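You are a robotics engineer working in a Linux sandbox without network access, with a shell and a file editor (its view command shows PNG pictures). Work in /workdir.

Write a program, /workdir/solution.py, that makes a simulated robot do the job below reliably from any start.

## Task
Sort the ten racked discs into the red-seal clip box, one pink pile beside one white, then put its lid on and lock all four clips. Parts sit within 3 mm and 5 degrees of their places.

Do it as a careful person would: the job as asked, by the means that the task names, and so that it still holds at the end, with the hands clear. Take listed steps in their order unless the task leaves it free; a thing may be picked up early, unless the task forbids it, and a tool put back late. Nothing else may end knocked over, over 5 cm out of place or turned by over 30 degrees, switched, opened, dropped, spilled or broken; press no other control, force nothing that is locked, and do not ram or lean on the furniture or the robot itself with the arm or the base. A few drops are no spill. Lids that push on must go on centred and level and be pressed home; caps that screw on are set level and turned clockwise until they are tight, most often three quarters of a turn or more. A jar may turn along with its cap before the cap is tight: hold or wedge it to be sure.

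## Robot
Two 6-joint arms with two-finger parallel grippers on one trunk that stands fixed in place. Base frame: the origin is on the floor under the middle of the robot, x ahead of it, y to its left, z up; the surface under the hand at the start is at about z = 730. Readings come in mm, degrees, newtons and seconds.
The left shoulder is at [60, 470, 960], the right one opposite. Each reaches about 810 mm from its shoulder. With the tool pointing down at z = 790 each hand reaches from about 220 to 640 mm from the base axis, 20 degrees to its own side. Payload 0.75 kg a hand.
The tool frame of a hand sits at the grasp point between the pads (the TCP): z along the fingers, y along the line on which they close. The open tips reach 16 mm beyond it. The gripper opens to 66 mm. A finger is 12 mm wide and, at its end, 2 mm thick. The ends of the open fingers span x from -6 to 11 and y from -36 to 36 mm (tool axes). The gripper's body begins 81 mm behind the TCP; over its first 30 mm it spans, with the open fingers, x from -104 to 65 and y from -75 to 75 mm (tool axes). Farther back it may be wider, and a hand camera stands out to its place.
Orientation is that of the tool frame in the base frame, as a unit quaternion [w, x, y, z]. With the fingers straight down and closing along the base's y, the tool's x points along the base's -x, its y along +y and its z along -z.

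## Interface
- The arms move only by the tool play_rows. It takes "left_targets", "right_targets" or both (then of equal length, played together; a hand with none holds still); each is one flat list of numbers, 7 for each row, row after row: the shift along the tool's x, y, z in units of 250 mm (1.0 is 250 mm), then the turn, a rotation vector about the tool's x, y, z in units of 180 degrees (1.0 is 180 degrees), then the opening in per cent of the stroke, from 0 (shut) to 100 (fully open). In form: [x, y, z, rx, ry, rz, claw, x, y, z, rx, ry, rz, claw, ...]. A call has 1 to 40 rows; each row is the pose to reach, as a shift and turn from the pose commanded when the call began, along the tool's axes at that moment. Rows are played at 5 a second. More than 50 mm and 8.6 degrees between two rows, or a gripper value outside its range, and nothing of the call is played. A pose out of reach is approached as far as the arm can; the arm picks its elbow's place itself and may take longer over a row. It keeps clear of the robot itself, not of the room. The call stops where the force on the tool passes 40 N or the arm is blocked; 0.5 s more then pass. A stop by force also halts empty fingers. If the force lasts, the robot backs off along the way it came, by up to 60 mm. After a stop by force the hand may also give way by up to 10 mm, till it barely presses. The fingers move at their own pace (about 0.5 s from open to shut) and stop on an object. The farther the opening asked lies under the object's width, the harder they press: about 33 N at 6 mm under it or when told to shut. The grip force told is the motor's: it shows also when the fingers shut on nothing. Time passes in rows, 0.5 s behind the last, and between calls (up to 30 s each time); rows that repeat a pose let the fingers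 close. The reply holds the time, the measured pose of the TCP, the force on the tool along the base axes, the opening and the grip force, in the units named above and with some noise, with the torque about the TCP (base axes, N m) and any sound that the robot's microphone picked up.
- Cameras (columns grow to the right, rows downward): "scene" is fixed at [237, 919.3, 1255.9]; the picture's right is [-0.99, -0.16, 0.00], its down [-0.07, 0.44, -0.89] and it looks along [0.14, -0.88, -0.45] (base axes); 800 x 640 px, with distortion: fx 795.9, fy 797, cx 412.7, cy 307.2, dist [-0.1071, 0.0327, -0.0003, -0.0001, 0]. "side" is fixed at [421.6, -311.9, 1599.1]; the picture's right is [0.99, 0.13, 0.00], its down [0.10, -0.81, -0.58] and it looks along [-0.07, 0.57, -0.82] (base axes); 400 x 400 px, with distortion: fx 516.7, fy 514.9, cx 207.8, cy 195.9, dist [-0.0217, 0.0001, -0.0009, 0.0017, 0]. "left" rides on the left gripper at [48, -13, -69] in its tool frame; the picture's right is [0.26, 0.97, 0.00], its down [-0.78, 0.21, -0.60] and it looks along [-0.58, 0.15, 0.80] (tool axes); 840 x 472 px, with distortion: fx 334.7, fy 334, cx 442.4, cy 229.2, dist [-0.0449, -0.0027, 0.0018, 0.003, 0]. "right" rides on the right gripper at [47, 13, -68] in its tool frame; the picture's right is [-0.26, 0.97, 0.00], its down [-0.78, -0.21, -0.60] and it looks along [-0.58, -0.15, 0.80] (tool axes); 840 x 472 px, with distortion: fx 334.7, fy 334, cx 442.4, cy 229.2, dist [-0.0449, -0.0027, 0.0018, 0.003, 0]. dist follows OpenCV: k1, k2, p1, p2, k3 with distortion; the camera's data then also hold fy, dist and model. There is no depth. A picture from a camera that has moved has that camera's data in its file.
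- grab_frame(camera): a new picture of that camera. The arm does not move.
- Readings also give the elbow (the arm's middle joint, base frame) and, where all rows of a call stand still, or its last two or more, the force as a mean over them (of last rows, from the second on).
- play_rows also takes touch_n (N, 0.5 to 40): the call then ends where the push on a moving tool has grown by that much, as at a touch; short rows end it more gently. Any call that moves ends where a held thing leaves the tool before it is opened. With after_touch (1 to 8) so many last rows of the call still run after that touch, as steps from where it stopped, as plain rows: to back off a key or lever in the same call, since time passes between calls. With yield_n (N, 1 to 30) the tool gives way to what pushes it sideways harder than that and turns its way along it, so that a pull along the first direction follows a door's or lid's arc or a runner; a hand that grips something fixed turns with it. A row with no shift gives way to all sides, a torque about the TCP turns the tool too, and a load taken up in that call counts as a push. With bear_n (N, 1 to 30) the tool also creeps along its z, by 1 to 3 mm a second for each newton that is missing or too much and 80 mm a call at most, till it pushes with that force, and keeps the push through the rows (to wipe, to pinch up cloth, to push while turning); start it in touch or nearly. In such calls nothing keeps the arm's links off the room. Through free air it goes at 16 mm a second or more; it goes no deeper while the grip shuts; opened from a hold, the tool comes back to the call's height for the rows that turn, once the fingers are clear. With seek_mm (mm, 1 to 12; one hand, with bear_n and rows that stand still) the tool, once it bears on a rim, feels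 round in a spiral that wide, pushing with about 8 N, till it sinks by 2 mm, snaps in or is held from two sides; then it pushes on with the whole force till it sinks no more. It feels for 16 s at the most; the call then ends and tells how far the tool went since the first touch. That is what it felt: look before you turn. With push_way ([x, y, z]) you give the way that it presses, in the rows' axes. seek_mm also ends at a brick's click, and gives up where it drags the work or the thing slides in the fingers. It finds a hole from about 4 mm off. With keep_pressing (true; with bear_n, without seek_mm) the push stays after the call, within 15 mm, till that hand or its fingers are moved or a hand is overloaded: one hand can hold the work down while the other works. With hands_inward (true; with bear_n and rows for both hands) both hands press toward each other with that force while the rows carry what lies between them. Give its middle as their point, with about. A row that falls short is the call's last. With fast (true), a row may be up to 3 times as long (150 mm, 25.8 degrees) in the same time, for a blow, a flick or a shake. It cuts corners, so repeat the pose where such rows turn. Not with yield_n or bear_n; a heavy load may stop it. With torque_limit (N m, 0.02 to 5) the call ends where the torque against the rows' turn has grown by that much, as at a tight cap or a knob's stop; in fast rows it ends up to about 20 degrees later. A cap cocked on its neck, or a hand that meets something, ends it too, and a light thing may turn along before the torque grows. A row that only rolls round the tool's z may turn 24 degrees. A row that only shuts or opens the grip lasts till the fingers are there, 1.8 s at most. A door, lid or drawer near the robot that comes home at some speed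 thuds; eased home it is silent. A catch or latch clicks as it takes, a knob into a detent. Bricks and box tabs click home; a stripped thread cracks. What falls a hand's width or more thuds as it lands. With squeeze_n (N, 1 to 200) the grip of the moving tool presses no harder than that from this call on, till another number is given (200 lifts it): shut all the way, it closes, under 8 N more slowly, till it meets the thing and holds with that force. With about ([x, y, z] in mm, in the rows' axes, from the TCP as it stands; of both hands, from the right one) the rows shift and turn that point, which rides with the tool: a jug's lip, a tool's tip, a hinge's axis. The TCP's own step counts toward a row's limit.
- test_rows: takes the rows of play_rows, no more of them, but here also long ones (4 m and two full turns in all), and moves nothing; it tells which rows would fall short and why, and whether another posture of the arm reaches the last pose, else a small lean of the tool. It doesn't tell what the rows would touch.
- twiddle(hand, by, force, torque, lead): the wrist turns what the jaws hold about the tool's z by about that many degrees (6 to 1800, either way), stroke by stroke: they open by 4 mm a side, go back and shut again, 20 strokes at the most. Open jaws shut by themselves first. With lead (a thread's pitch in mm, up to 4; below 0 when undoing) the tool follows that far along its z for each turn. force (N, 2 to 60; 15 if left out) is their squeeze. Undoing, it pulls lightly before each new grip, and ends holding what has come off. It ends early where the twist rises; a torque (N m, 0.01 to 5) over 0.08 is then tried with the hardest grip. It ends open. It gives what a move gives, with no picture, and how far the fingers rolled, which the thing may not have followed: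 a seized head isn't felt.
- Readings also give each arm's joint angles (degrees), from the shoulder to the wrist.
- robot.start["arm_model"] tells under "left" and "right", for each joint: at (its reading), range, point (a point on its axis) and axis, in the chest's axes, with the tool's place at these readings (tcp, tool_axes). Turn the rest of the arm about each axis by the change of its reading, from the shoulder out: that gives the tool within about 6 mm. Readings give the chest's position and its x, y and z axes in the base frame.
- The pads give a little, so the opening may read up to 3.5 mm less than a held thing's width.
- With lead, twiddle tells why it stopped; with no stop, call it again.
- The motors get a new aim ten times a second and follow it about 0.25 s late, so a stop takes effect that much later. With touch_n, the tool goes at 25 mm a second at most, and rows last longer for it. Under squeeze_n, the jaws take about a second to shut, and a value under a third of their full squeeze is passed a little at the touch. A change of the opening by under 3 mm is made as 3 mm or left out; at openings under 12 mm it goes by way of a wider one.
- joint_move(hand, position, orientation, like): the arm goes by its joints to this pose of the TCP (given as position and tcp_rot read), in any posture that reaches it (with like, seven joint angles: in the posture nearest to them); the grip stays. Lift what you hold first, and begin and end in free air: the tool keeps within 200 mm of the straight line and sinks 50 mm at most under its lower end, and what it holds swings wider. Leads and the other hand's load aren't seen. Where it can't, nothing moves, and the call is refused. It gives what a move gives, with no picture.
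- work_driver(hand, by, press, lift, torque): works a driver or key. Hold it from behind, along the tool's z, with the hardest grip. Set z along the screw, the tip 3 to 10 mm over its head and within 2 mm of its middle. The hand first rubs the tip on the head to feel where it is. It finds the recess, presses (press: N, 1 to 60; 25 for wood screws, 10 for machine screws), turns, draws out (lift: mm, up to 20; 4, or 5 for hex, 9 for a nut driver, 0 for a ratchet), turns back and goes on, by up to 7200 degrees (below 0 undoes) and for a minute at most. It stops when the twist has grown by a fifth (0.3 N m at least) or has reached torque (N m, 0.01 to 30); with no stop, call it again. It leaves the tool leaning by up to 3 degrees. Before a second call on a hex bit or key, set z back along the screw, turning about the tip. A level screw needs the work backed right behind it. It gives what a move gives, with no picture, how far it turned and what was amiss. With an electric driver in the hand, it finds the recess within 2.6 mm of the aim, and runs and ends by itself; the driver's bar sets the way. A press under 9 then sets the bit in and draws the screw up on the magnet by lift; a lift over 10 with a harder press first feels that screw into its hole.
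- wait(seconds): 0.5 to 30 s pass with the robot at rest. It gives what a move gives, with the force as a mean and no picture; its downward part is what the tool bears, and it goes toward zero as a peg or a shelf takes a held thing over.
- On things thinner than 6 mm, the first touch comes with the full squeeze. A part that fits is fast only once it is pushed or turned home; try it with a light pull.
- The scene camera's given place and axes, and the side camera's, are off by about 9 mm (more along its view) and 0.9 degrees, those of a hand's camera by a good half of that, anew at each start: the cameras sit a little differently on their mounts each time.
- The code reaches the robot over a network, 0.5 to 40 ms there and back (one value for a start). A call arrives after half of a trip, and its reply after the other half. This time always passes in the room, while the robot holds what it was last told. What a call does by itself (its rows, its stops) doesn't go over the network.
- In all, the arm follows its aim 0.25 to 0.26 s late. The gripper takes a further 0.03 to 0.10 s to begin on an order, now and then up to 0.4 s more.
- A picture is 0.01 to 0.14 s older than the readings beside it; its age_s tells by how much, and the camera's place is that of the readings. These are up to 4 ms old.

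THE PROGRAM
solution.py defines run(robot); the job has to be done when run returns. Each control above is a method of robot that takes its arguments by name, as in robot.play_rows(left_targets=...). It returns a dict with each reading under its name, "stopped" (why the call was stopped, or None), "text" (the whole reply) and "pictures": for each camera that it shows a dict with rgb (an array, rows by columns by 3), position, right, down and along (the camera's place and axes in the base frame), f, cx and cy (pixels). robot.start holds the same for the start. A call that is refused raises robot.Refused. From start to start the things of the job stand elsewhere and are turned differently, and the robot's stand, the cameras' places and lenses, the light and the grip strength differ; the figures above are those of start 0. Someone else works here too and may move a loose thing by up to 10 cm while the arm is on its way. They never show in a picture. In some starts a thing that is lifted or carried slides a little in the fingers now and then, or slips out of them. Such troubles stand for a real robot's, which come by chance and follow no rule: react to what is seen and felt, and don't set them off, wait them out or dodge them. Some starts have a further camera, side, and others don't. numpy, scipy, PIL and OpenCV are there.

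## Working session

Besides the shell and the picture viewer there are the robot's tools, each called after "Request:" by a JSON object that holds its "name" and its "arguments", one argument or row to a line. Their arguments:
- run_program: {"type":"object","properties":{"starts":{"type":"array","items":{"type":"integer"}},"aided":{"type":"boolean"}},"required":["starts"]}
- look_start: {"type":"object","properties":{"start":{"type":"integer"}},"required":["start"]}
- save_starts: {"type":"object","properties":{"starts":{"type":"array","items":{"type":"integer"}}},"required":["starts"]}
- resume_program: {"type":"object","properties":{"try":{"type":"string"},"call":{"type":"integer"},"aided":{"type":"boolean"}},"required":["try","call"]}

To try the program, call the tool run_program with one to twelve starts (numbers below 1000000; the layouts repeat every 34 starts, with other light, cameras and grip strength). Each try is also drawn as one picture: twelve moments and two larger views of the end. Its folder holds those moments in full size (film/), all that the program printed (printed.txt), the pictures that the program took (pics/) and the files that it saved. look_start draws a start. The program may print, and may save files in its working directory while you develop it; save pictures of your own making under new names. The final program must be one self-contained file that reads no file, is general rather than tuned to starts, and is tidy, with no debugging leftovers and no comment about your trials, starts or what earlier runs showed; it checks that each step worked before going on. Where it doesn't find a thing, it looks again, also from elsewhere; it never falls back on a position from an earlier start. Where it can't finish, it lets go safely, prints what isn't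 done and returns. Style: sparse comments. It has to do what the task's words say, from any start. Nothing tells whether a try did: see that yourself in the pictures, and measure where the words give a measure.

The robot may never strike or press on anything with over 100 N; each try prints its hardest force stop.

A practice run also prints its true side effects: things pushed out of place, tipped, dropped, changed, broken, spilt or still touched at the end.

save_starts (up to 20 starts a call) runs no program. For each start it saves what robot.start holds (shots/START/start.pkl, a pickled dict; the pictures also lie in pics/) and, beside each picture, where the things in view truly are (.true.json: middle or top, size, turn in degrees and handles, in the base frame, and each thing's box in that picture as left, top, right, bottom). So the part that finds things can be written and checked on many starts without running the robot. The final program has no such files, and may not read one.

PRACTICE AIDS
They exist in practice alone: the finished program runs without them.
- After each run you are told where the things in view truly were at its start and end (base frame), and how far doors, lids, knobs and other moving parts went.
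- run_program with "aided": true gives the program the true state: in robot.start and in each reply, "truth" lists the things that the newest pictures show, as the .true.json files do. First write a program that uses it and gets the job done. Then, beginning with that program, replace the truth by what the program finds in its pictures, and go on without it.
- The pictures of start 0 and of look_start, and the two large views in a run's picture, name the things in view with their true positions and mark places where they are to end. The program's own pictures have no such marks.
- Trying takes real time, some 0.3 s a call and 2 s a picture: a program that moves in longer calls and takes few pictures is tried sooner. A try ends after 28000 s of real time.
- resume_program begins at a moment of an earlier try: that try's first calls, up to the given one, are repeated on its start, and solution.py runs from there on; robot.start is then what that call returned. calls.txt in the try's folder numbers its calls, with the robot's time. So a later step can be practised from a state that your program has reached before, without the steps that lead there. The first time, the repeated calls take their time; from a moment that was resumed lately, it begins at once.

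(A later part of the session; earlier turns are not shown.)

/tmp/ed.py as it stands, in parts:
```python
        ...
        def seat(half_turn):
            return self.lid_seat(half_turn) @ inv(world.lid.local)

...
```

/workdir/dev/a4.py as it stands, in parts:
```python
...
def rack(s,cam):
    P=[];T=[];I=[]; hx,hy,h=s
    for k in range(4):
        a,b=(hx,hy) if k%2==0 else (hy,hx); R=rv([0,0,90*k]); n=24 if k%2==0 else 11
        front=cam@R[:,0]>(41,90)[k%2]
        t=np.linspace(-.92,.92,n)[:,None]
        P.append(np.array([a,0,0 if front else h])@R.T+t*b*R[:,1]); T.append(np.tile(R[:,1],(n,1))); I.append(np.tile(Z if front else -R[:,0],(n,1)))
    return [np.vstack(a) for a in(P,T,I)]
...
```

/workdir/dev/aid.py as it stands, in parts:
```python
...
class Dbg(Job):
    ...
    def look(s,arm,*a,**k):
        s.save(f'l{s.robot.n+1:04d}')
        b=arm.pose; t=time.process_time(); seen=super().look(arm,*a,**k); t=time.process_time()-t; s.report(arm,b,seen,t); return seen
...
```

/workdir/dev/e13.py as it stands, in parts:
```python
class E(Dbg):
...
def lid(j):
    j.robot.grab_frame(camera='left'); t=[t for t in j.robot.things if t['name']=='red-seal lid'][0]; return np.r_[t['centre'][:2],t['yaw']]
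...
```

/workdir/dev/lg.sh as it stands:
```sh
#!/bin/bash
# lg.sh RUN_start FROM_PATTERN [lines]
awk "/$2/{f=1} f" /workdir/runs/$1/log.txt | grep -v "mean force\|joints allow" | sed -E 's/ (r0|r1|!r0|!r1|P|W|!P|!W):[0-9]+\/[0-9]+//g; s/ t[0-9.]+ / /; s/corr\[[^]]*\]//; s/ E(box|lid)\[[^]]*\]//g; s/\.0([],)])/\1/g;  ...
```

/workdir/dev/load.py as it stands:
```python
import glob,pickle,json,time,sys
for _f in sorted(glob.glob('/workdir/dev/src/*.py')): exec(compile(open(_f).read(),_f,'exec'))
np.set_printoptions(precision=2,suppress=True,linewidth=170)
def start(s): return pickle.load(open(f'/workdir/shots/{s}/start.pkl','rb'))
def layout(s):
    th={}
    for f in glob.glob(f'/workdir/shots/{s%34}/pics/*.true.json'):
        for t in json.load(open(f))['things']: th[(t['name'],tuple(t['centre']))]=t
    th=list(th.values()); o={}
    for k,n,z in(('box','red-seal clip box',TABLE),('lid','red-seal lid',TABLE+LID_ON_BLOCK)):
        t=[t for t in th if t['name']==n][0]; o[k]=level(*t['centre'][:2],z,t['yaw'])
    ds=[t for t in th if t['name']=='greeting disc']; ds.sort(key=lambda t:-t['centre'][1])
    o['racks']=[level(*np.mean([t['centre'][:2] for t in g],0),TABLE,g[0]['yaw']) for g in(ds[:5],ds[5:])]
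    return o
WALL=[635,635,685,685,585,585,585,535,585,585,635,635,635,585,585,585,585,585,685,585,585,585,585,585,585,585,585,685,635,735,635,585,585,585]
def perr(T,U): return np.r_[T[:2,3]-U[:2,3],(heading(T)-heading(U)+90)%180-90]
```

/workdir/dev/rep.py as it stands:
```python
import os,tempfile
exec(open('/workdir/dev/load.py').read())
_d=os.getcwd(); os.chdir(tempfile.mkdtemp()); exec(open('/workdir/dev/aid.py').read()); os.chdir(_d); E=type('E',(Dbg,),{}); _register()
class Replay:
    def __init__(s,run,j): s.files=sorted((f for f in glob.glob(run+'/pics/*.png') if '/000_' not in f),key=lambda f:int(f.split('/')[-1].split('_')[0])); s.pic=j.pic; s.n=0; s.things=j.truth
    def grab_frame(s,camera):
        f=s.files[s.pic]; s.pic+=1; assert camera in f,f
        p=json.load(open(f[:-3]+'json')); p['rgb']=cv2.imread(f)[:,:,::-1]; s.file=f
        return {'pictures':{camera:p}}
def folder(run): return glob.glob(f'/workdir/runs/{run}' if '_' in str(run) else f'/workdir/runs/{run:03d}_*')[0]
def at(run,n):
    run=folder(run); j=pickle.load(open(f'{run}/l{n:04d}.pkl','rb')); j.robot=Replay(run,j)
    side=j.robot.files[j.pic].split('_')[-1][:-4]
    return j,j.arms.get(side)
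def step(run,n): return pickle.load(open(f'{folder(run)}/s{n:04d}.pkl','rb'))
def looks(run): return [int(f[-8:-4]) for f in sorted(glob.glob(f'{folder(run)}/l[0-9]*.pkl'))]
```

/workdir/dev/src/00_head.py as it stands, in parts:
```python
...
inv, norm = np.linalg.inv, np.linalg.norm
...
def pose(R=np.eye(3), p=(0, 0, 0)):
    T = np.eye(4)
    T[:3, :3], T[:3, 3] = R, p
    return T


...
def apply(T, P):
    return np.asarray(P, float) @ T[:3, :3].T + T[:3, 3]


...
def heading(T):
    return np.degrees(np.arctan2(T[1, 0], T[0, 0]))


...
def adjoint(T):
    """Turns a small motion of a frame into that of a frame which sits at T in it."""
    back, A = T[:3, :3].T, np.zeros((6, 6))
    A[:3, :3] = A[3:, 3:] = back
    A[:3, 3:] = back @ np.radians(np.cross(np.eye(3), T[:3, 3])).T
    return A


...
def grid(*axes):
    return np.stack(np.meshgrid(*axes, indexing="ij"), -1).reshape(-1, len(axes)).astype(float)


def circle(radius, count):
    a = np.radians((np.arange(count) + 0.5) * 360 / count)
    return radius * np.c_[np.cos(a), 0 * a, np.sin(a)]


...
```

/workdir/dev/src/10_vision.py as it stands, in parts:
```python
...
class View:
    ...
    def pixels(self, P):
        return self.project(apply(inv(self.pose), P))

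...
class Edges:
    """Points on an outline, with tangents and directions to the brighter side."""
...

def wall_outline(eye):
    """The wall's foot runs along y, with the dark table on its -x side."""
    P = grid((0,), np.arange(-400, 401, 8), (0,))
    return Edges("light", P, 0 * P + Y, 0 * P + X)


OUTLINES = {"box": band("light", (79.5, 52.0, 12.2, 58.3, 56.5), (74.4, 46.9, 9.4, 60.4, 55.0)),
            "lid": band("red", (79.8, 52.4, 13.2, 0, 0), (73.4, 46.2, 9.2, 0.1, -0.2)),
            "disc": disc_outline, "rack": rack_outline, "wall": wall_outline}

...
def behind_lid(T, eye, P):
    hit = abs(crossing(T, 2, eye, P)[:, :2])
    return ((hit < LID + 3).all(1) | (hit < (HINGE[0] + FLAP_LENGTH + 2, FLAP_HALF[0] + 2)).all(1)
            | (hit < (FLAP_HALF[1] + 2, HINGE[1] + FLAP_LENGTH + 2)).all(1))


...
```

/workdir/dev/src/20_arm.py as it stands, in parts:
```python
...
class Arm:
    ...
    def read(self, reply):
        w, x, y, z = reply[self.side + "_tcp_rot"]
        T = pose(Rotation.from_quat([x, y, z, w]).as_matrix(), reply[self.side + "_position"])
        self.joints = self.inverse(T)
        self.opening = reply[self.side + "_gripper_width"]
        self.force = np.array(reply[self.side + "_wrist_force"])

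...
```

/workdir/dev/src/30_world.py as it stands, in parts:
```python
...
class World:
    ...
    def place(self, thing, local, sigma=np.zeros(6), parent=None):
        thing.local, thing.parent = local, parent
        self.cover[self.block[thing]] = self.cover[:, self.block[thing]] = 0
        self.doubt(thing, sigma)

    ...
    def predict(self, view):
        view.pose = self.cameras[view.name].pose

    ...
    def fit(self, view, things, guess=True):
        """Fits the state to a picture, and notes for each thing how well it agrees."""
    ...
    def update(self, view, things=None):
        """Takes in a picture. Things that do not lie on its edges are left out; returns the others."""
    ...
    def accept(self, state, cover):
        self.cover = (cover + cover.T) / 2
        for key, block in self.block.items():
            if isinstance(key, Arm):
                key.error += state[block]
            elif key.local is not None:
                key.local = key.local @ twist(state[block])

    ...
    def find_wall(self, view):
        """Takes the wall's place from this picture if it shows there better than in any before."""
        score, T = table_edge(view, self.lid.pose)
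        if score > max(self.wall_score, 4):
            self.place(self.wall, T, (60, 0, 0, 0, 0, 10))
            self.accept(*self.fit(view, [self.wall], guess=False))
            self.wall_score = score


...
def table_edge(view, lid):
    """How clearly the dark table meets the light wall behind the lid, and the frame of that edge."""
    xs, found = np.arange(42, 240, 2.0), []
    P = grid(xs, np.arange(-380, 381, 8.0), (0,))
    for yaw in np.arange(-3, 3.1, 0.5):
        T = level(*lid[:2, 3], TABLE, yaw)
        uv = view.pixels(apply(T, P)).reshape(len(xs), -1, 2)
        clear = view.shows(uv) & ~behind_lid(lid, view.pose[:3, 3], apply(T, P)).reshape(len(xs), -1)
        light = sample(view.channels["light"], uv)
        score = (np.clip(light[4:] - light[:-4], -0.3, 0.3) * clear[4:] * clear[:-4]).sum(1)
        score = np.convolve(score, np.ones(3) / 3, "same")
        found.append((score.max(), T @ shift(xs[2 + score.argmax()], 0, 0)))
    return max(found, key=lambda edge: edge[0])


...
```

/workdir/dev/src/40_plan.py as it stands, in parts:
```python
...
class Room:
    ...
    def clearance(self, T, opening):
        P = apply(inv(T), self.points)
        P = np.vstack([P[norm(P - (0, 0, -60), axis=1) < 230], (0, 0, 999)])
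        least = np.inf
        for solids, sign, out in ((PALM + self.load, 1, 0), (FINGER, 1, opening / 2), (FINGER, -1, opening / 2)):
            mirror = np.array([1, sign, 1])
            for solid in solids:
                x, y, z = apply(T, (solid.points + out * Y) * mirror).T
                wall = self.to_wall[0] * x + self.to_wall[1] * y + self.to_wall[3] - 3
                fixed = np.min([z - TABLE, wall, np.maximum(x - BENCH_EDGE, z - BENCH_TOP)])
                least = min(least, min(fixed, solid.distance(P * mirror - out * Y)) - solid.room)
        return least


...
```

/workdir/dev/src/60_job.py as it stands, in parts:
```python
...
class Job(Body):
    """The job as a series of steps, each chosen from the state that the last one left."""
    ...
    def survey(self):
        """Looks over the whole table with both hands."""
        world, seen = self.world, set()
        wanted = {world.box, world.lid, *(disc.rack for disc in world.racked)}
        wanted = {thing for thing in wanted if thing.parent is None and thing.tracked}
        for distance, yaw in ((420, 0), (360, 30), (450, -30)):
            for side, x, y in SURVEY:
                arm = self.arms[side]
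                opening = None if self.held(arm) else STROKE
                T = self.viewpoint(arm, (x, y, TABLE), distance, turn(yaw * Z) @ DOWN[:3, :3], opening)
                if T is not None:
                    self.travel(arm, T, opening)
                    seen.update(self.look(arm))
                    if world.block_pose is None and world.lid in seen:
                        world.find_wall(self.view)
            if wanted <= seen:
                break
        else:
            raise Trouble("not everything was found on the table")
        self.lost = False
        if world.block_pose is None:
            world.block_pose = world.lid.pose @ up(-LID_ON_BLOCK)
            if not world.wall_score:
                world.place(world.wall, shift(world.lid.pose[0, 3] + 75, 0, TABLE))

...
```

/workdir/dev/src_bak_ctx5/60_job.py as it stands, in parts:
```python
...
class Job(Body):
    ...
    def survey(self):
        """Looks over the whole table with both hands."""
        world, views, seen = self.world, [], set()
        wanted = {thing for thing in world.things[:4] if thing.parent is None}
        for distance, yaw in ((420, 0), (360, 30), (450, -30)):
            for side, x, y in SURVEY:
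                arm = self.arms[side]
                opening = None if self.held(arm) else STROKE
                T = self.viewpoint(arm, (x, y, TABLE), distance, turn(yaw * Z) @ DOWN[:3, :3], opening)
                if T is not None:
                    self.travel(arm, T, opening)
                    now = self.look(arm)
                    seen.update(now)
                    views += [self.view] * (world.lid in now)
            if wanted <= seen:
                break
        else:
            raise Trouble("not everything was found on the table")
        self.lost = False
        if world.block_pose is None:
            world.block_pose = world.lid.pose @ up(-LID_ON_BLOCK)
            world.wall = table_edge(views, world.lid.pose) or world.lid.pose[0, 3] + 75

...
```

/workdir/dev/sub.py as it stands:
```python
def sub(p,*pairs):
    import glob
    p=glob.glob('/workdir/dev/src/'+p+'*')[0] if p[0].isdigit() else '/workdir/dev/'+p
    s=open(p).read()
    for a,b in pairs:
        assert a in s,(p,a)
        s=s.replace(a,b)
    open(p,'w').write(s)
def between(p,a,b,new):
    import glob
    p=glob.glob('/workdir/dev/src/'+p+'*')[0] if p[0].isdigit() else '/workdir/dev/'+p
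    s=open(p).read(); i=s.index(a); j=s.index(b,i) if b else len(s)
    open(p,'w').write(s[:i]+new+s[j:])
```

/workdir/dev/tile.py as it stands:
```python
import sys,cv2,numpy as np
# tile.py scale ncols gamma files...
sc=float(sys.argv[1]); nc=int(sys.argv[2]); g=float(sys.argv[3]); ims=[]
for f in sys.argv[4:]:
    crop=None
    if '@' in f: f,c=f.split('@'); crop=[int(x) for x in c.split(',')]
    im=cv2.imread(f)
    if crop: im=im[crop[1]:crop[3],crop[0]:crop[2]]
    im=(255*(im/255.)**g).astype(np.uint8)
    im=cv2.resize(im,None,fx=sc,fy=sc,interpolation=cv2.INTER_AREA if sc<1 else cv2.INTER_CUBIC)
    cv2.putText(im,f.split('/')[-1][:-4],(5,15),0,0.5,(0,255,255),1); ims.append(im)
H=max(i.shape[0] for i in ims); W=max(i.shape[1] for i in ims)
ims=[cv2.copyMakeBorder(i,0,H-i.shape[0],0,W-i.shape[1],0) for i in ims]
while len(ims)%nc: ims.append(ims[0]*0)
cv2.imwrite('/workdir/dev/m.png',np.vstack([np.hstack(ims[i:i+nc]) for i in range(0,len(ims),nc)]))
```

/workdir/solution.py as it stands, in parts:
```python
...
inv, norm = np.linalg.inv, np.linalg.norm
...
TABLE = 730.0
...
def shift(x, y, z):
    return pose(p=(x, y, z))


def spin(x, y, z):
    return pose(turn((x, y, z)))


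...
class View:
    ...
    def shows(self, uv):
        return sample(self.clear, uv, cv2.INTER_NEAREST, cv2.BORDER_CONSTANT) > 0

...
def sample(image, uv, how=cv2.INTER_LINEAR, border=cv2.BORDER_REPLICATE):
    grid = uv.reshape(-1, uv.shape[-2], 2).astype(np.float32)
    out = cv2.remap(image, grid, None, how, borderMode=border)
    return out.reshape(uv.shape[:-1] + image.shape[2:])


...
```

View /workdir/dev/m.png

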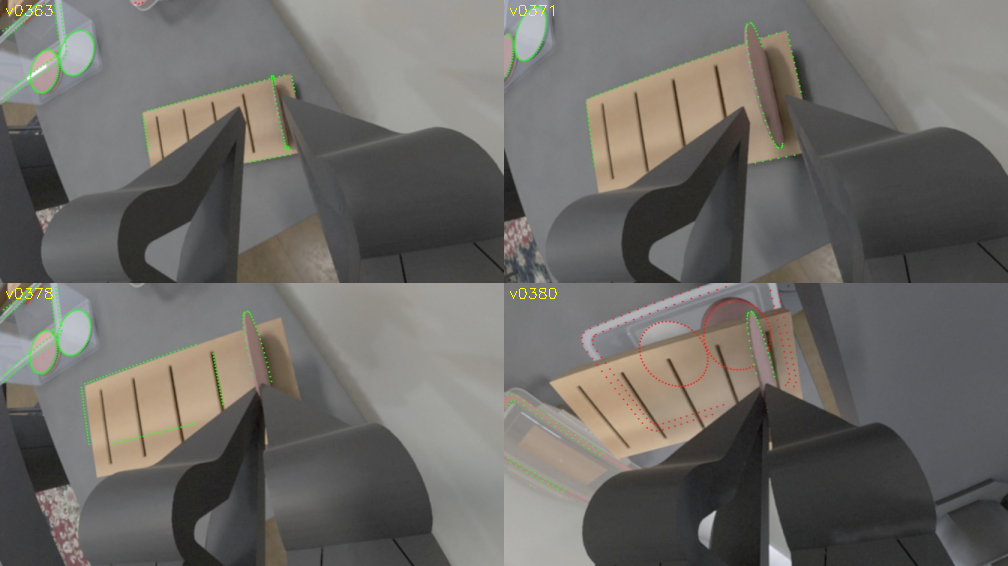

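```bash
cd /workdir; cat > /tmp/t.py <<'EOF'
exec(open('/workdir/dev/rep.py').read())
ims=[]
for run,n in (('042_start19',363),('042_start19',None),('042_start26',None),('042_start11',None)):
    if n is None:
        ls=[l for l in looks(run) if l<30]; sc=[]
        for l in ls:
            j,arm=at(run,l); Job.look(j,arm); sc.append(table_edge(j.view,j.world.lid.pose) if j.world.lid.local is not None else (0,np.eye(4)))
        print(run,[(round(a,1),round(b[0,3]),round(heading(b),1)) for a,b in sc]); n=ls[int(np.argmax([a for a,b in sc]))]
    j,arm=at(run,n); Job.look(j,arm); w=j.world; v=j.view
    if n<30: w.find_wall(v); w.predict(v)
    im=(255*(v.rgb[:,:,::-1].clip(0,255)/255)**.7).astype(np.uint8).copy()
    for dx,c in((0,(0,0,255)),(-15,(0,255,0))):
        for p in v.pixels(apply(w.wall.pose,grid((dx,),np.arange(-500,500,25),(0,)))): cv2.circle(im,(int(p[0]),int(p[1])),1,c,-1)
    ims.append(im); print(run,n,w.wall.pose[:3,3],w.wall.share,w.wall.count)
cv2.imwrite('/workdir/dev/m.png',np.vstack([np.hstack(ims[:2]),np.hstack(ims[2:])]))
EOF
python3 /tmp/t.py
```

```text
042_start19 363 [600.7  64.8 730. ] 0.5476190476190477 23
042_start19 [(np.float64(3.8), 613, np.float64(2.0)), (np.float64(3.7), 613, np.float64(2.5)), (np.float64(4.2), 599, np.float64(2.0)), (np.float64(3.5), 606, np.float64(-0.5)), (np.float64(4.8), 609, np.float64(-1.5))]
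042_start19 28 [605.7  64.7 730. ] 0.5476190476190477 23
042_start26 [(np.float64(4.0), 588, np.float64(-1.5)), (np.float64(3.5), 599, np.float64(1.0)), (np.float64(3.5), 597, np.float64(-2.5)), (np.float64(4.4), 595, np.float64(2.0)), (np.float64(4.7), 607, np.float64(-1.5))]
042_start26 28 [609.4 187.6 730. ] 0.4857142857142857 17
042_start11 [(0, 0, np.float64(0.0)), (np.float64(4.3), 651, np.float64(2.0)), (np.float64(6.2), 638, np.float64(0.5)), (np.float64(7.0), 639, np.float64(0.5)), (np.float64(4.7), 632, np.float64(-1.5))]
042_start11 25 [638.1  21.9 730. ] 0.84 42
```

View /workdir/dev/m.png

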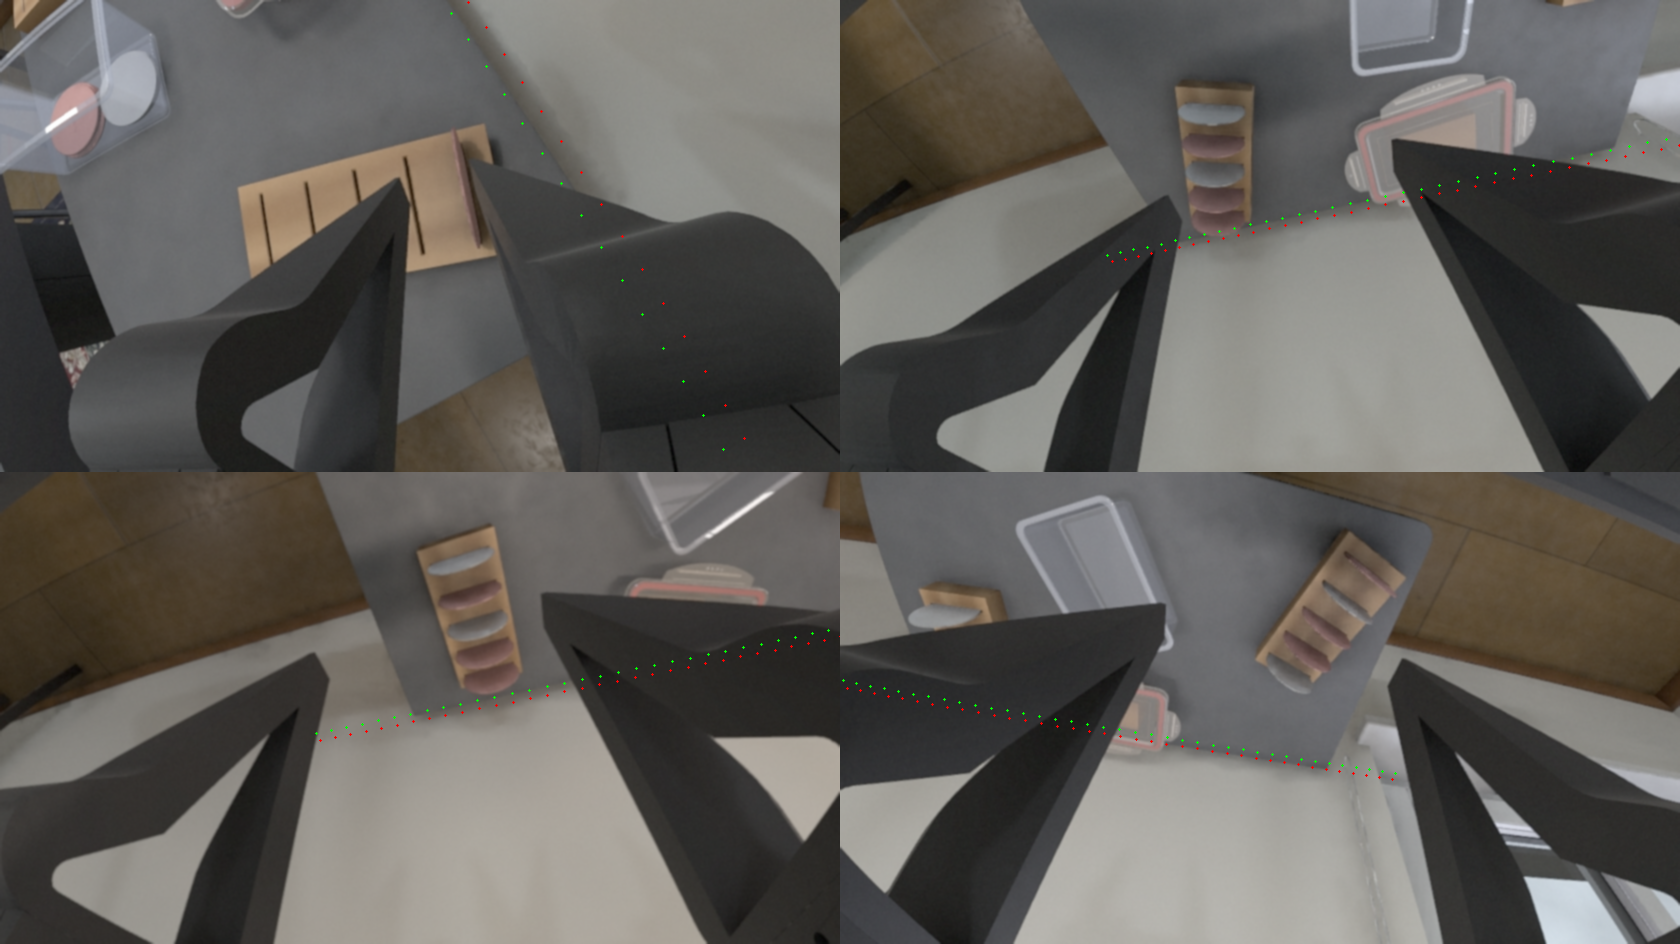

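```bash
cd /workdir; ls runs/041_start11; cat runs/041_start11/solution.py | head -40; cat runs/041_start11/printed.txt | head -30 | cut -c1-200
cat > /tmp/t.py <<'EOF'
exec(open('/workdir/dev/rep.py').read())
for run,ns in (('042_start19',(28,363)),('042_start26',(28,)),('042_start11',(25,)),('042_start0',(25,)),('042_start7',(25,))):
  for n in ns:
    n=min(looks(run),key=lambda l:abs(l-n)); j,arm=at(run,n); Job.look(j,arm); w=j.world; v=j.view
    s=int(run[9:]); L=layout(s); W=w.lid.pose@inv(L['lid'] if L['lid'][:,0]@w.lid.pose[:,0]>0 else L['lid']@spin(0,0,180))@shift(WALL[s],L['lid'][1,3],TABLE)
    xs=np.arange(-16,33,4.); ys=np.arange(-260,260,6.); uv=v.pixels(apply(W,grid(xs,ys,(0,)))).reshape(len(xs),-1,2); ok=v.shows(uv).all(0)
    print(run,n,ok.sum(),v.pose[:3,3].round()); 
    for c in('light','wood'):
        p=sample(v.channels[c],uv)[:,ok]; print('  ',c,np.median(p-p[0],1).round(2))
EOF
python3 /tmp/t.py
```

```text
calls.txt
film
film.png
g0.png
g1.png
g2.png
log.txt
pics
printed.txt
solution.py
"""Sort the racked discs into the clip box, put its lid on and lock the clips.

Lengths are in mm, angles in degrees, poses are 4 x 4 matrices.
"""
import contextlib
import itertools

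import cv2
import numpy as np
from scipy.linalg import block_diag
from scipy.ndimage import maximum_filter1d
from scipy.spatial import ConvexHull
from scipy.spatial.transform import Rotation

inv, norm = np.linalg.inv, np.linalg.norm
X, Y, Z = np.eye(3)
RNG = np.random.default_rng(0)
SIDES = ("left", "right")
TABLE = 730.0
BENCH_EDGE, BENCH_TOP = 185.0, 835.0

DISC_R, DISC_T, DISC_PITCH = 35.0, 1.2, 1.5
SLOTS = (-72.0, -36.0, 0.0, 36.0, 72.0)
RACK = np.array([41.2, 90.3, 27.5])
DISC_IN_RACK = 45.0
BOX = np.array([79.5, 52.0, 60.0])
BOX_FLOOR = 2.2
PILE_X = 35.3
# The lid's frame lies in the plane of its seal.
LID = np.array([82.5, 55.0])
LID_ON_BLOCK, LID_ON_BOX = 48.25, 63.6
BLOCK = np.array([45.0, 25.0, 45.0])
HINGE = np.array([83.0, 54.4])
FLAP_HALF, FLAP_LENGTH = (28.7, 52.5), 21.0


class Trouble(Exception):
    """A step could not be done."""


042_start19 28 37 [ 290.  -53. 1120.]
   light [ 0.  -0.  -0.   0.   0.1  0.2  0.2  0.3  0.4  0.5  0.5  0.6  0.6]
   wood [ 0.  -0.   0.   0.   0.1  0.1  0.1  0.1  0.1  0.   0.   0.   0. ]
042_start19 363 15 [ 525. -245.  965.]
   light [ 0.  -0.  -0.  -0.1 -0.1  0.   0.1  0.3  0.4  0.5  0.5  0.5  0.5]
   wood [0.  0.  0.  0.  0.1 0.1 0.1 0.1 0.1 0.1 0.1 0.1 0.1]
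042_start26 28 22 [ 298.  -55. 1121.]
   light [ 0.  -0.  -0.   0.1  0.1  0.2  0.3  0.4  0.4  0.5  0.5  0.5  0.6]
   wood [0.  0.  0.  0.  0.1 0.  0.  0.  0.  0.  0.  0.  0. ]
042_start11 25 41 [ 219.  190. 1126.]
   light [ 0.  -0.  -0.  -0.   0.1  0.2  0.2  0.3  0.3  0.4  0.4  0.5  0.5]
   wood [ 0.  -0.   0.   0.   0.   0.1  0.1  0.1  0.1  0.1  0.1  0.1  0.1]
042_start0 25 59 [ 218.  181. 1126.]
   light [ 0.  -0.  -0.   0.   0.   0.   0.   0.1  0.1  0.1  0.1  0.1  0.1]
   wood [ 0. -0. -0.  0.  0.  0.  0.  0.  0.  0.  0.  0.  0.]
042_start7 25 50 [ 218.  192. 1125.]
   light [ 0.  -0.  -0.  -0.   0.1  0.1  0.2  0.2  0.2  0.3  0.4  0.4  0.5]
   wood [ 0.  -0.  -0.  -0.   0.   0.   0.1  0.1  0.1  0.1  0.1  0.1  0.1]
```

```bash
cd /workdir; cat > dev/t_wall5.py <<'EOF'
exec(open('/workdir/dev/rep.py').read())
data={}
for run in ['042_start%d'%s for s in (19,26,11,0,7,21)]:
  for n in [l for l in looks(run) if l<30][1:]:
    j,arm=at(run,n); Job.look(j,arm); w=j.world; v=j.view
    if w.lid.local is None: continue
    s=int(run[9:]); L=layout(s); W=w.lid.pose@inv(L['lid'] if L['lid'][:,0]@w.lid.pose[:,0]>0 else L['lid']@spin(0,0,180))@shift(WALL[s],L['lid'][1,3],TABLE)
    xs=np.arange(-12,25,3.); ys=np.arange(-260,260,6.); uv=v.pixels(apply(W,grid(xs,ys,(0,)))).reshape(len(xs),-1,2); ok=v.shows(uv).all(0)&~behind_lid(w.lid.pose,v.pose[:3,3],apply(W,grid((0,),ys,(0,))))
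    if ok.sum()<25 or n not in (21,25,23): continue
    print(run[9:],n,ok.sum(),*[' '.join(f'{100*x:2.0f}' for x in np.median(p-p[0],1))+' |' for c in('light','wood') for p in [sample(v.channels[c],uv)[:,ok]]])
EOF
python3 dev/t_wall5.py; cd runs/042_start0; python3 ../../dev/tile.py 0.6 2 0.8 v0021.jpg v0025.jpg
```

```text
19 21 28  0 -1 -3  0  8 13 18 23 29 35 39 45 48 |  0  0  1  3  6  6  7  6  6  6  6  5  5 |
19 23 35  0 -1  0  6 13 19 23 28 32 37 42 45 49 |  0  0  2  3  5  6  6  6  6  5  6  5  5 |
19 25 29  0 -2 -2  2  9 14 19 23 29 34 37 40 44 |  0  0  1  3  5  7  6  6  6  6  6  6  6 |
26 21 26  0 -1 -1  3  8 12 16 21 26 33 38 44 48 |  0  0  1  3  5  5  5  5  4  4  4  4  4 |
26 23 27  0 -0  1  6 12 17 21 26 30 34 39 43 47 |  0 -0  1  2  3  4  4  3  3  3  3  3  3 |
26 25 26  0 -1 -2  1  9 16 20 24 28 33 37 41 45 |  0 -0  0  1  3  4  4  5  5  4  4  4  4 |
11 21 33  0 -2 -3 -2  7 14 19 24 32 39 44 48 52 |  0  0  0  2  4  6  6  6  6  6  6  6  6 |
11 23 46  0 -2 -2  2 11 19 23 27 32 37 41 45 48 |  0 -0  0  2  4  5  6  6  6  6  6  6  6 |
11 25 31  0 -2 -2  2 11 18 23 28 33 38 42 46 49 |  0  0  1  2  4  6  6  6  6  6  6  6  6 |
0 21 33  0 -2 -2  3 13 17 21 25 30 36 42 45 48 |  0  0  1  2  4  5  5  5  5  4  4  4  4 |
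0 23 36  0 -2 -1  6 15 20 23 26 30 35 40 44 47 |  0  0  1  3  4  5  5  4  4  4  4  4  4 |
7 23 28  0 -1 -3  3 13 18 22 25 31 36 41 45 48 |  0  0  0  2  4  5  6  6  6  6  6  5  6 |
7 25 28  0 -1 -3 -2  7 15 19 22 27 33 37 42 46 |  0 -0 -0  1  3  5  6  6  6  6  6  6  6 |
21 21 33  0 -1 -1 10 18 20 23 28 34 39 43 47 49 |  0  0  1  3  4  5  4  4  4  4  4  4  4 |
21 23 33  0 -1  1 10 16 18 21 25 29 34 39 43 47 |  0  1  1  3  4  4  4  4  4  4  4  4  4 |
21 25 30  0 -1  1  9 16 19 22 26 31 36 40 43 46 |  0  0  2  3  4  4  4  4  4  4  4  4  4 |
```

View /workdir/dev/m.png

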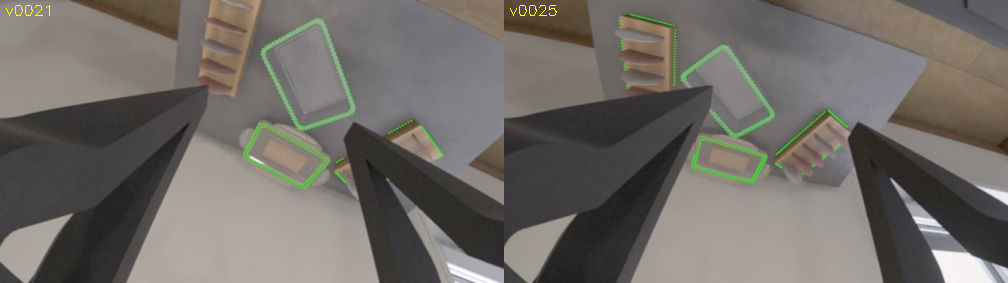

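```bash
cd /workdir; cat > /tmp/e.py <<'EOF'
exec(open('/workdir/dev/sub.py').read())
sub('10',('''return Edges("light", P, 0 * P + Y, 0 * P + X)''','''return Edges("wood", P, 0 * P + Y, 0 * P + X)'''),
('with the dark table on its -x side','with the table on its -x side'))
sub('30',('''        light = sample(view.channels["light"], uv)
        score = (np.clip(light[4:] - light[:-4], -0.3, 0.3) * clear[4:] * clear[:-4]).sum(1)
''','''        tint = sample(view.channels["light"], uv) + 5 * sample(view.channels["wood"], uv)
        score = (np.clip(tint[4:] - tint[:-4], -0.4, 0.4) * clear[4:] * clear[:-4]).sum(1)
'''),('How clearly the dark table meets the light wall behind the lid','How clearly the grey table meets the lighter, warmer wall behind the lid'))
EOF
python3 /tmp/e.py
cat > dev/t_wall6.py <<'EOF'
exec(open('/workdir/dev/rep.py').read())
for run in sys.argv[1:]:
  o=run+' '
  for n in [l for l in looks(run) if l<32]:
    j,arm=at(run,n); w=j.world
    if not hasattr(w,'loose'):
        w.loose=w.things[:4]; w.wall=w.piles['pink']; w.wall.kind='wall'; w.wall.tracked=False; w.wall.local=None
    Job.look(j,arm); v=j.view
    if w.lid.local is None: continue
    s=int(run[9:]); L=layout(s)
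    def err(T):
        W=w.lid.pose@inv(L['lid'] if L['lid'][:,0]@w.lid.pose[:,0]>0 else L['lid']@spin(0,0,180))@shift(WALL[s%34],L['lid'][1,3],TABLE); E=inv(W)@T
        return f'{E[0,3]:.0f},{heading(E):.1f}'
    sc,T=table_edge(v,w.lid.pose); o+=f' [s{sc:.0f} {err(T)}'; w.wall_score=0; w.find_wall(v); o+=f' > {err(w.wall.pose)} {w.wall.count}]' if w.wall_score else ']'
  print(o)
EOF
python3 dev/t_wall6.py 042_start{19,26,11} 036_start{5,6,32} 018_start1 > /tmp/a.txt 2>&1 & python3 dev/t_wall6.py 042_start{0,7,21} 026_start{3,8,13,18} > /tmp/b.txt 2>&1; wait; cat /tmp/a.txt /tmp/b.txt | cut -c1-220; ls -d runs/018*
```

```text
042_start19  [s9 3,0.8 > -2,-0.2 11] [s7 -1,-0.5 > -3,-0.2 8] [s8 -3,-0.3 > -5,-0.2 2] [s7 3,1.3 > -1,0.5 6] [s11 -1,-0.6 > -2,-0.7 21] [s8 -5,0.4 > -3,-0.5 22]
042_start26  [s8 0,-0.2 > 0,0.1 5] [s6 6,-2.8 > -1,-1.4 4] [s6 -4,0.1 > -4,0.1 0] [s7 -2,-0.4 > -5,-0.8 5] [s9 -4,-0.8 > -4,-1.1 12] [s8 -4,-0.9 > -4,-1.3 6]
042_start11  [s9 -5,-2.0 > -3,-0.7 31] [s11 -1,-0.1 > -3,-0.3 22] [s13 -1,-0.1 > -1,0.1 24] [s8 -1,-0.6 > -5,0.1 5] [s6 -1,-1.2 > -3,-0.5 8]
036_start5  [s10 -0,0.8 > 0,0.7 8] [s6 -2,0.2 > -2,0.1 4] [s8 -2,0.1 > 0,-0.7 6] [s11 -4,-0.0 > 5,2.7 10] [s16 -4,0.2 > -7,-0.6 9] [s10 -4,0.2 > 7,2.5 4]
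036_start6  [s12 -4,-0.7 > -3,0.0 9] [s9 -0,-0.4 > -2,-0.2 11] [s8 -4,0.3 > -4,0.1 2] [s8 -2,-0.2 > -7,-1.6 2] [s8 -4,-0.2 > -4,-0.4 13] [s10 -2,-0.7 > -3,-0.7 17]
036_start32  [s15 -3,-0.4 > -2,-0.0 45] [s17 -1,0.1 > -2,-0.0 45] [s19 -3,-0.2 > -3,-0.2 49] [s16 -1,0.1 > -3,-0.1 39] [s13 1,-0.9 > -1,-0.5 6] [s18 -1,-0.2 > -1,-0.4 11]
018_start1 
042_start0  [s11 -1,0.5 > -3,0.2 18] [s9 -3,0.2 > -4,-0.1 7] [s10 -3,-0.2 > -3,-0.2 4] [s9 -3,0.2 > -5,0.1 11] [s6 3,-1.9 > -7,0.7 2] [s8 -1,-1.1 > -2,-1.2 1]
042_start7  [s11 -2,-0.9 > -2,-0.5 22] [s5 2,-0.9 > -0,-0.7 8] [s8 -0,-1.0 > -2,-0.4 11] [s11 2,0.5 > -1,-0.0 19] [s16 -2,-0.3 > -2,-0.5 37] [s9 -2,-0.2 > -3,-0.6 13]
042_start21  [s13 -6,0.1 > -5,0.4 16] [s9 -2,0.3 > -4,0.4 4] [s8 -4,-0.3 > -4,-0.3 0] [s10 -2,0.8 > -3,0.7 5] [s10 -2,0.4 > -2,-0.2 5] [s8 -2,0.3 > -8,1.5 6]
026_start3  [s9 -3,-0.4 > -5,-1.6 3] [s9 -3,-0.4 > -3,-0.4 0] [s10 -3,-0.5 > -3,-0.5 0] [s11 -3,-0.4 > -4,0.3 2] [s8 -3,-1.6 > -6,-1.7 1] [s8 -3,-0.8 > -3,-0.8 0]
026_start8  [s6 -0,0.7 > -0,0.7 1] [s9 -2,0.5 > -3,-0.4 2] [s9 -4,0.0 > -4,0.0 0] [s11 -2,0.6 > -3,0.1 11] [s6 -0,-0.4 > -4,0.5 4]
026_start13  [s17 -3,-0.3 > -3,-0.2 35] [s9 -1,-0.0 > -2,-0.3 19] [s9 -3,-0.3 > -4,-0.2 10] [s10 -3,-0.3 > -2,0.2 11] [s11 -5,-0.3 > -4,-0.6 9] [s10 -3,-0.9 > -4,-0.7 12]
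026_start18  [s10 -4,-0.1 > -3,0.2 21] [s10 -2,0.5 > -4,0.5 21] [s12 -4,0.8 > -4,0.9 12]
runs/018_start1
runs/018_start14
runs/018_start18
runs/018_start2
runs/018_start29
runs/018_start3
runs/018_start4
runs/018_start8
```

```bash
cd /workdir; cat > /tmp/e.py <<'EOF'
exec(open('/workdir/dev/sub.py').read())
between('10','def wall_outline','OUTLINES =','')
sub('10',(', "wall": wall_outline}','}'))
sub('30',('''            self.place(self.wall, T, (60, 0, 0, 0, 0, 10))
            self.accept(*self.fit(view, [self.wall], guess=False))
            self.wall_score = score
''','''            # The wall shares the errors of the lid, beside which it was seen.
            wall, lid, A = self.block[self.wall], self.block[self.lid], adjoint(inv(self.lid.pose) @ T)
            self.cover[wall] = A @ self.cover[lid]
            self.cover[:, wall] = self.cover[:, lid] @ A.T
            self.wall.local, self.wall_score = T, score
'''))
sub('40',('self.to_wall[3] - 3','self.to_wall[3]'))
sub('60',('''                    seen.update(self.look(arm))
                    if world.block_pose is None and world.lid in seen:
''','''                    now = self.look(arm)
                    seen.update(now)
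                    if world.block_pose is None and world.lid in now:
'''))
EOF
python3 /tmp/e.py
cat > /tmp/t.py <<'EOF'
exec(open('/workdir/dev/rep.py').read())
for run in ['042_start%d'%s for s in (19,26,11,0,7,21)]:
    prev=None; o=run[9:]+': '
    for n in looks(run):
        j=pickle.load(open(f'{folder(run)}/l{n:04d}.pkl','rb')); w=j.world
        if isinstance(w.disc.parent,Arm) and prev is not None and prev[0].world.disc.parent in prev[0].world.racks:
            p,arm=at(run,prev[1]); Job.look(p,arm); pw=p.world; R=pw.current.rack.pose; y=pw.current.seat[1,3]; sg=np.sign(y) or 1
            ro=lambda T:-np.degrees(np.arcsin((inv(R)@T)[2,1]*np.sign((inv(R)@T)[1,1])))*sg
            tr=min((t for t in p.truth if t['name']=='greeting disc'),key=lambda t:norm(t['centre']-pw.disc.pose[:3,3]))
            o+=f"[{abs(y):.0f} d{ro(pw.disc.pose):.1f} a{ro(arm.pose):.1f} up{ro(w.disc.parent.pose):.1f} T{tr['tilt']}] "
        prev=j,n
    print(o)
EOF
python3 /tmp/t.py; grep "^  #378\|^  #371" runs/042_start19/log.txt
```

```text
  #371 r t0.1 o20.5 corr[ 0.1 -0.2 -0.1] r1:56/63 disc:38/38 P:17/18 W:59/60
  #378 r t0.6 o0.2 corr[-0.1 -0.2  0.3] !r0:4/10 r1:68/92 box:53/89 disc:31/31 P:56/60 W:57/60 Ebox[ 0.6 -2.1  0.4] held[ 1.4 -0.1 41.1 -0.1]Traceback (most recent call last):
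  File "/tmp/t.py", line 9, in <module>
    tr=min((t for t in p.truth if t['name']=='greeting disc'),key=lambda t:norm(t['centre']-pw.disc.pose[:3,3]))
ValueError: min() iterable argument is empty
```

```bash
cd /workdir; sed -i "s/key=lambda t:norm(t\['centre'\]-pw.disc.pose\[:3,3\]))/key=lambda t:norm(t['centre']-pw.disc.pose[:3,3]),default={'tilt':-1})/" /tmp/t.py; python3 /tmp/t.py; dev/lg.sh 042_start7 "TROUBLE" 1; grep -B6 -m2 TROUBLE runs/042_start7/log.txt | cut -c1-170
```

```text
19: [36 d-0.7 a-0.7 up-1.0 T90] [72 d0.3 a0.6 up0.4 T-1] [36 d-1.5 a-1.7 up-1.6 T91] [0 d1.3 a1.5 up2.0 T92] [72 d1.1 a1.3 up1.6 T90] [36 d-0.1 a-0.1 up-0.3 T90] [36 d0.5 a0.5 up0.7 T90] [72 d0.0 a0.0 up0.1 T90] [0 d-0.2 a-0.3 up0.2 T90] [72 d2.2 a2.3 up1.6 T90] 
26: [0 d-0.2 a-0.2 up0.1 T90] [36 d0.1 a0.4 up-0.2 T90] [72 d-0.2 a-0.3 up0.2 T90] [36 d0.1 a0.1 up0.1 T90] [72 d-0.0 a0.1 up0.1 T90] [36 d-0.0 a-0.1 up-0.2 T90] [36 d0.1 a0.2 up0.5 T90] [72 d-0.1 a-0.0 up0.1 T90] [0 d-0.1 a0.0 up-0.1 T90] [72 d-1.3 a-1.1 up-1.4 T92] 
11: [36 d0.2 a0.1 up-0.3 T90] [72 d0.2 a0.0 up0.2 T90] [36 d0.1 a-0.3 up0.3 T90] [0 d0.1 a-0.1 up0.4 T90] [72 d0.2 a0.0 up0.3 T90] [36 d0.1 a0.1 up0.0 T90] [36 d-0.0 a0.3 up-0.5 T90] [72 d0.2 a0.3 up0.8 T90] [0 d-0.0 a0.0 up-0.1 T90] 
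0: [72 d-1.6 a-1.3 up-1.9 T90] [0 d-1.0 a-1.3 up-0.9 T90] [72 d0.1 a-0.1 up0.2 T90] [36 d-1.6 a-1.5 up-1.1 T90] [0 d0.1 a0.0 up-0.1 T90] [36 d1.4 a2.0 up1.0 T90] [36 d0.3 a0.2 up0.6 T90] [36 d-0.2 a-0.1 up-0.0 T90] [72 d-0.0 a0.5 up-0.2 T90] [72 d-0.0 a0.1 up0.6 T90] 
7: [72 d1.2 a1.0 up1.0 T90] [36 d1.0 a1.1 up1.4 T91] [0 d0.5 a0.2 up1.0 T90] [72 d-0.7 a-0.5 up-0.4 T90] [36 d1.2 a1.5 up0.8 T90] [72 d0.5 a0.6 up0.6 T90] [36 d-0.2 a-0.1 up0.0 T90] [36 d-0.1 a-0.0 up-0.2 T90] [0 d0.0 a0.2 up-0.1 T90] [72 d-1.5 a-1.3 up-1.8 T92] 
21: [36 d0.1 a0.0 up-0.3 T90] [0 d0.0 a-0.2 up0.3 T90] [72 d-0.4 a-0.6 up-0.6 T90] [72 d0.4 a0.2 up0.6 T90] [36 d-0.3 a-0.1 up-0.1 T90] [36 d0.1 a0.2 up0.0 T90] [36 d-0.1 a-0.1 up0.0 T90] [72 d0.4 a0.5 up0.5 T90] [0 d-0.2 a-0.3 up-1.0 T90] [72 d-0.2 a-0.1 up0.1 T90] 
TROUBLE the disc was lost from sight
  true piles [-35.8   0.4   3. ] [-35.8   0.4   5. ] [-35.3  -0.5   6. ] [35.8 -0.4  3. ] [35.8 -0.4  5. ] [35.8 -0.4  6. ] [36.2  1.   7. ] [36.2 -1.3  9. ]
  est piles [array([35.9, -0.5]), array([-35.5,  -0.5])]
== #271 pick_disc t=362 wall=545,101,2.1,s7 0.21 0.01
  #273 l t0.1 o20.3 corr[ 0.1  0.2 -0.3] r1:20/21 disc:19/24
  #276 l t0.1 o20.3 corr[-0.2  0.  -0.2] r1:38/39 disc:20/32
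  #279 l t0.2 o20.3 corr[-0.2 -0.  -0.2] r1:31/45 !disc:15/38
TROUBLE the disc was lost from sight
== #280 pick_disc t=374 wall=545,101,2.1,s7 0.20 0.01
  #282 l t0.1 o20.3 corr[ 0.   0.  -0.1] r1:23/24 disc:19/25
  #286 l t0.1 o20.3 corr[ 0.  -0.   0.1] r1:38/38 disc:21/33
  #290 l t0.2 o20.3 corr[-0.4  0.1 -0.3] r1:41/45 !disc:18/38
TROUBLE the disc was lost from sight
```

```bash
cd /workdir; for s in 19 26 11 0 7 21; do grep -B1 "lay_disc" runs/042_start$s/log.txt | grep held | grep -o " !\?r[01]:[0-9]*/[0-9]*" | awk -F'[:/]' '$3>40{printf "%s/%s ",$2,$3}'; echo; done; cd runs/042_start7; python3 ../../dev/tile.py 0.6 2 0.8 v0276.jpg v0279.jpg
```

```text
68/69 44/49 56/58 65/71 75/94 12/43 62/62 50/50 71/71 57/57 68/92 0/42 
41/44 74/74 42/43 86/86 
48/48 81/81 58/59 92/92 66/66 34/52 53/55 77/77 65/65 
58/58 59/59 48/48 84/84 44/44 61/62 
62/62 77/77 58/58 87/87 84/85 53/59 
39/41 40/47 78/78 48/50 91/91 43/43 51/51 
```

View /workdir/dev/m.png

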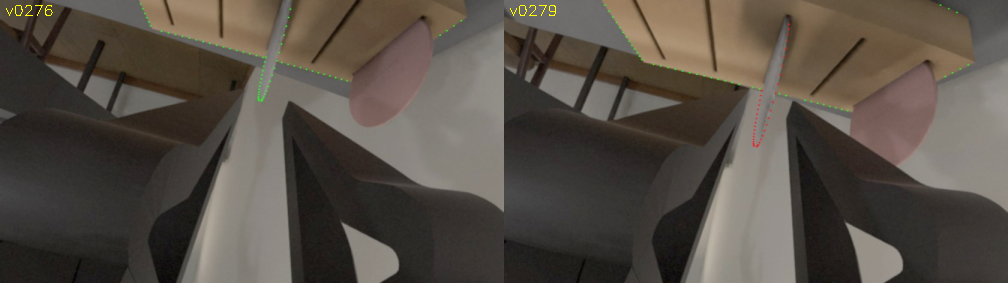

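```bash
cd /workdir; for s in 26 21 0 7; do echo "--- $s"; awk '/pick_lid/{f=1} f' runs/042_start$s/log.txt | grep "^==\|TROUBLE\|stopped\|misfit\|heard" | sed -E 's/wall=.*//; s/\.0([],)])/\1/g; s/  +/ /g; s/play_rows None//' | cut -c1-150 | tr '\n' '|' | sed 's/==/\n/g'; done
```

```text
--- 26

 #366 pick_lid t=523 |
 #379 lay_lid t=539 | misfit 3.2 [-3.8 1.9 65. 2. 0. 0.8] [([339, 202, 760], 118, 0), ([340, 202, 794], -62, 2)]|TROUBLE the lid is not seated|
 #401 pick_lid t=569 |
 #417 lay_lid t=587 | misfit 3.4 [-0.5 5.7 66.2 0.2 -0.4 2.9] [([334, 200, 760], 117, 0), ([335, 199, 795], -59, 0)]|TROUBLE the lid is not seated|
 #442 pick_lid t=620 |
 #459 lay_lid t=642 | misfit 1.5 [ 0.4 2. 64.5 -0. -0.3 1.3] [([331, 201, 760], 118, 0), ([332, 199, 794], -62, 1)]|
 #486 lock_clip t=677 |TROUBLE a clip did not click|
 #503 lock_clip t=709 |TROUBLE a clip did not click|
 #515 lock_clip t=732 | #524  ['heard: click']|
 #527 lock_clip t=754 | #533  ['heard: snap, click, click']|
 #536 lock_clip t=776 |TROUBLE a clip did not click|
 #553 lock_clip t=807 | #564  ['heard: click']|
 #567 lock_clip t=835 |TROUBLE a clip did not click|
 #583 lock_clip t=862 |TROUBLE a clip did not click|--- 21

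 #334 pick_lid t=433 |
 #351 lay_lid t=458 | #367  ['heard: snap']| misfit 0.0 [-3.5 3.5 62.9 0.7 -0.3 -0.3] [([309, 47, 760], 148, 0), ([309, 47, 792], -32, 0)]|
 #373 lock_clip t=489 | #383  ['heard: click']|
 #386 lock_clip t=518 | #396  ['heard: click']|
 #399 lock_clip t=540 | #408  ['heard: click']|
 #411 lock_clip t=569 | #418  ['heard: click']|
 #421 inspect t=593 |
 #431 lock_clip t=619 |TROUBLE a clip did not click|
 #446 lock_clip t=650 |TROUBLE a clip did not click|
 #460 lock_clip t=673 |TROUBLE a clip did not click|
 #472 lock_clip t=695 |TROUBLE a clip did not click|--- 0

 #313 pick_lid t=410 |
 #328 lay_lid t=426 | #350  ['heard: snap']| misfit 0.3 [-3.6 4.1 63.7 0.1 -0.2 0.6] [([389, 159, 760], -132, 0), ([388, 159, 792], -132, 0)]|
 #355 lock_clip t=459 | #366  ['heard: click']|
 #369 lock_clip t=481 | #376  ['heard: click']|
 #379 lock_clip t=499 | #389  ['heard: click']|
 #392 lock_clip t=523 | #402 play_rows stopped in row 3 (left hand): the force on the tool passed its limit at 40 N (the readings are from after the stop); the commanded pos|
 #405 inspect t=540 |--- 7

 #390 pick_lid t=510 |
 #410 lay_lid t=539 | #432  ['heard: snap']| misfit -0.3 [ 3.7 4.4 62.9 -0.5 0.2 1.1] [([282, 134, 760], -116, 0), ([282, 134, 792], -116, 0)]|
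 #437 lock_clip t=573 | #449  ['heard: click']|
 #452 lock_clip t=604 | #461  ['heard: click']|
 #464 lock_clip t=627 | #472  ['heard: click']|
 #475 lock_clip t=648 | #481  ['heard: click']|
 #484 inspect t=667 |
```

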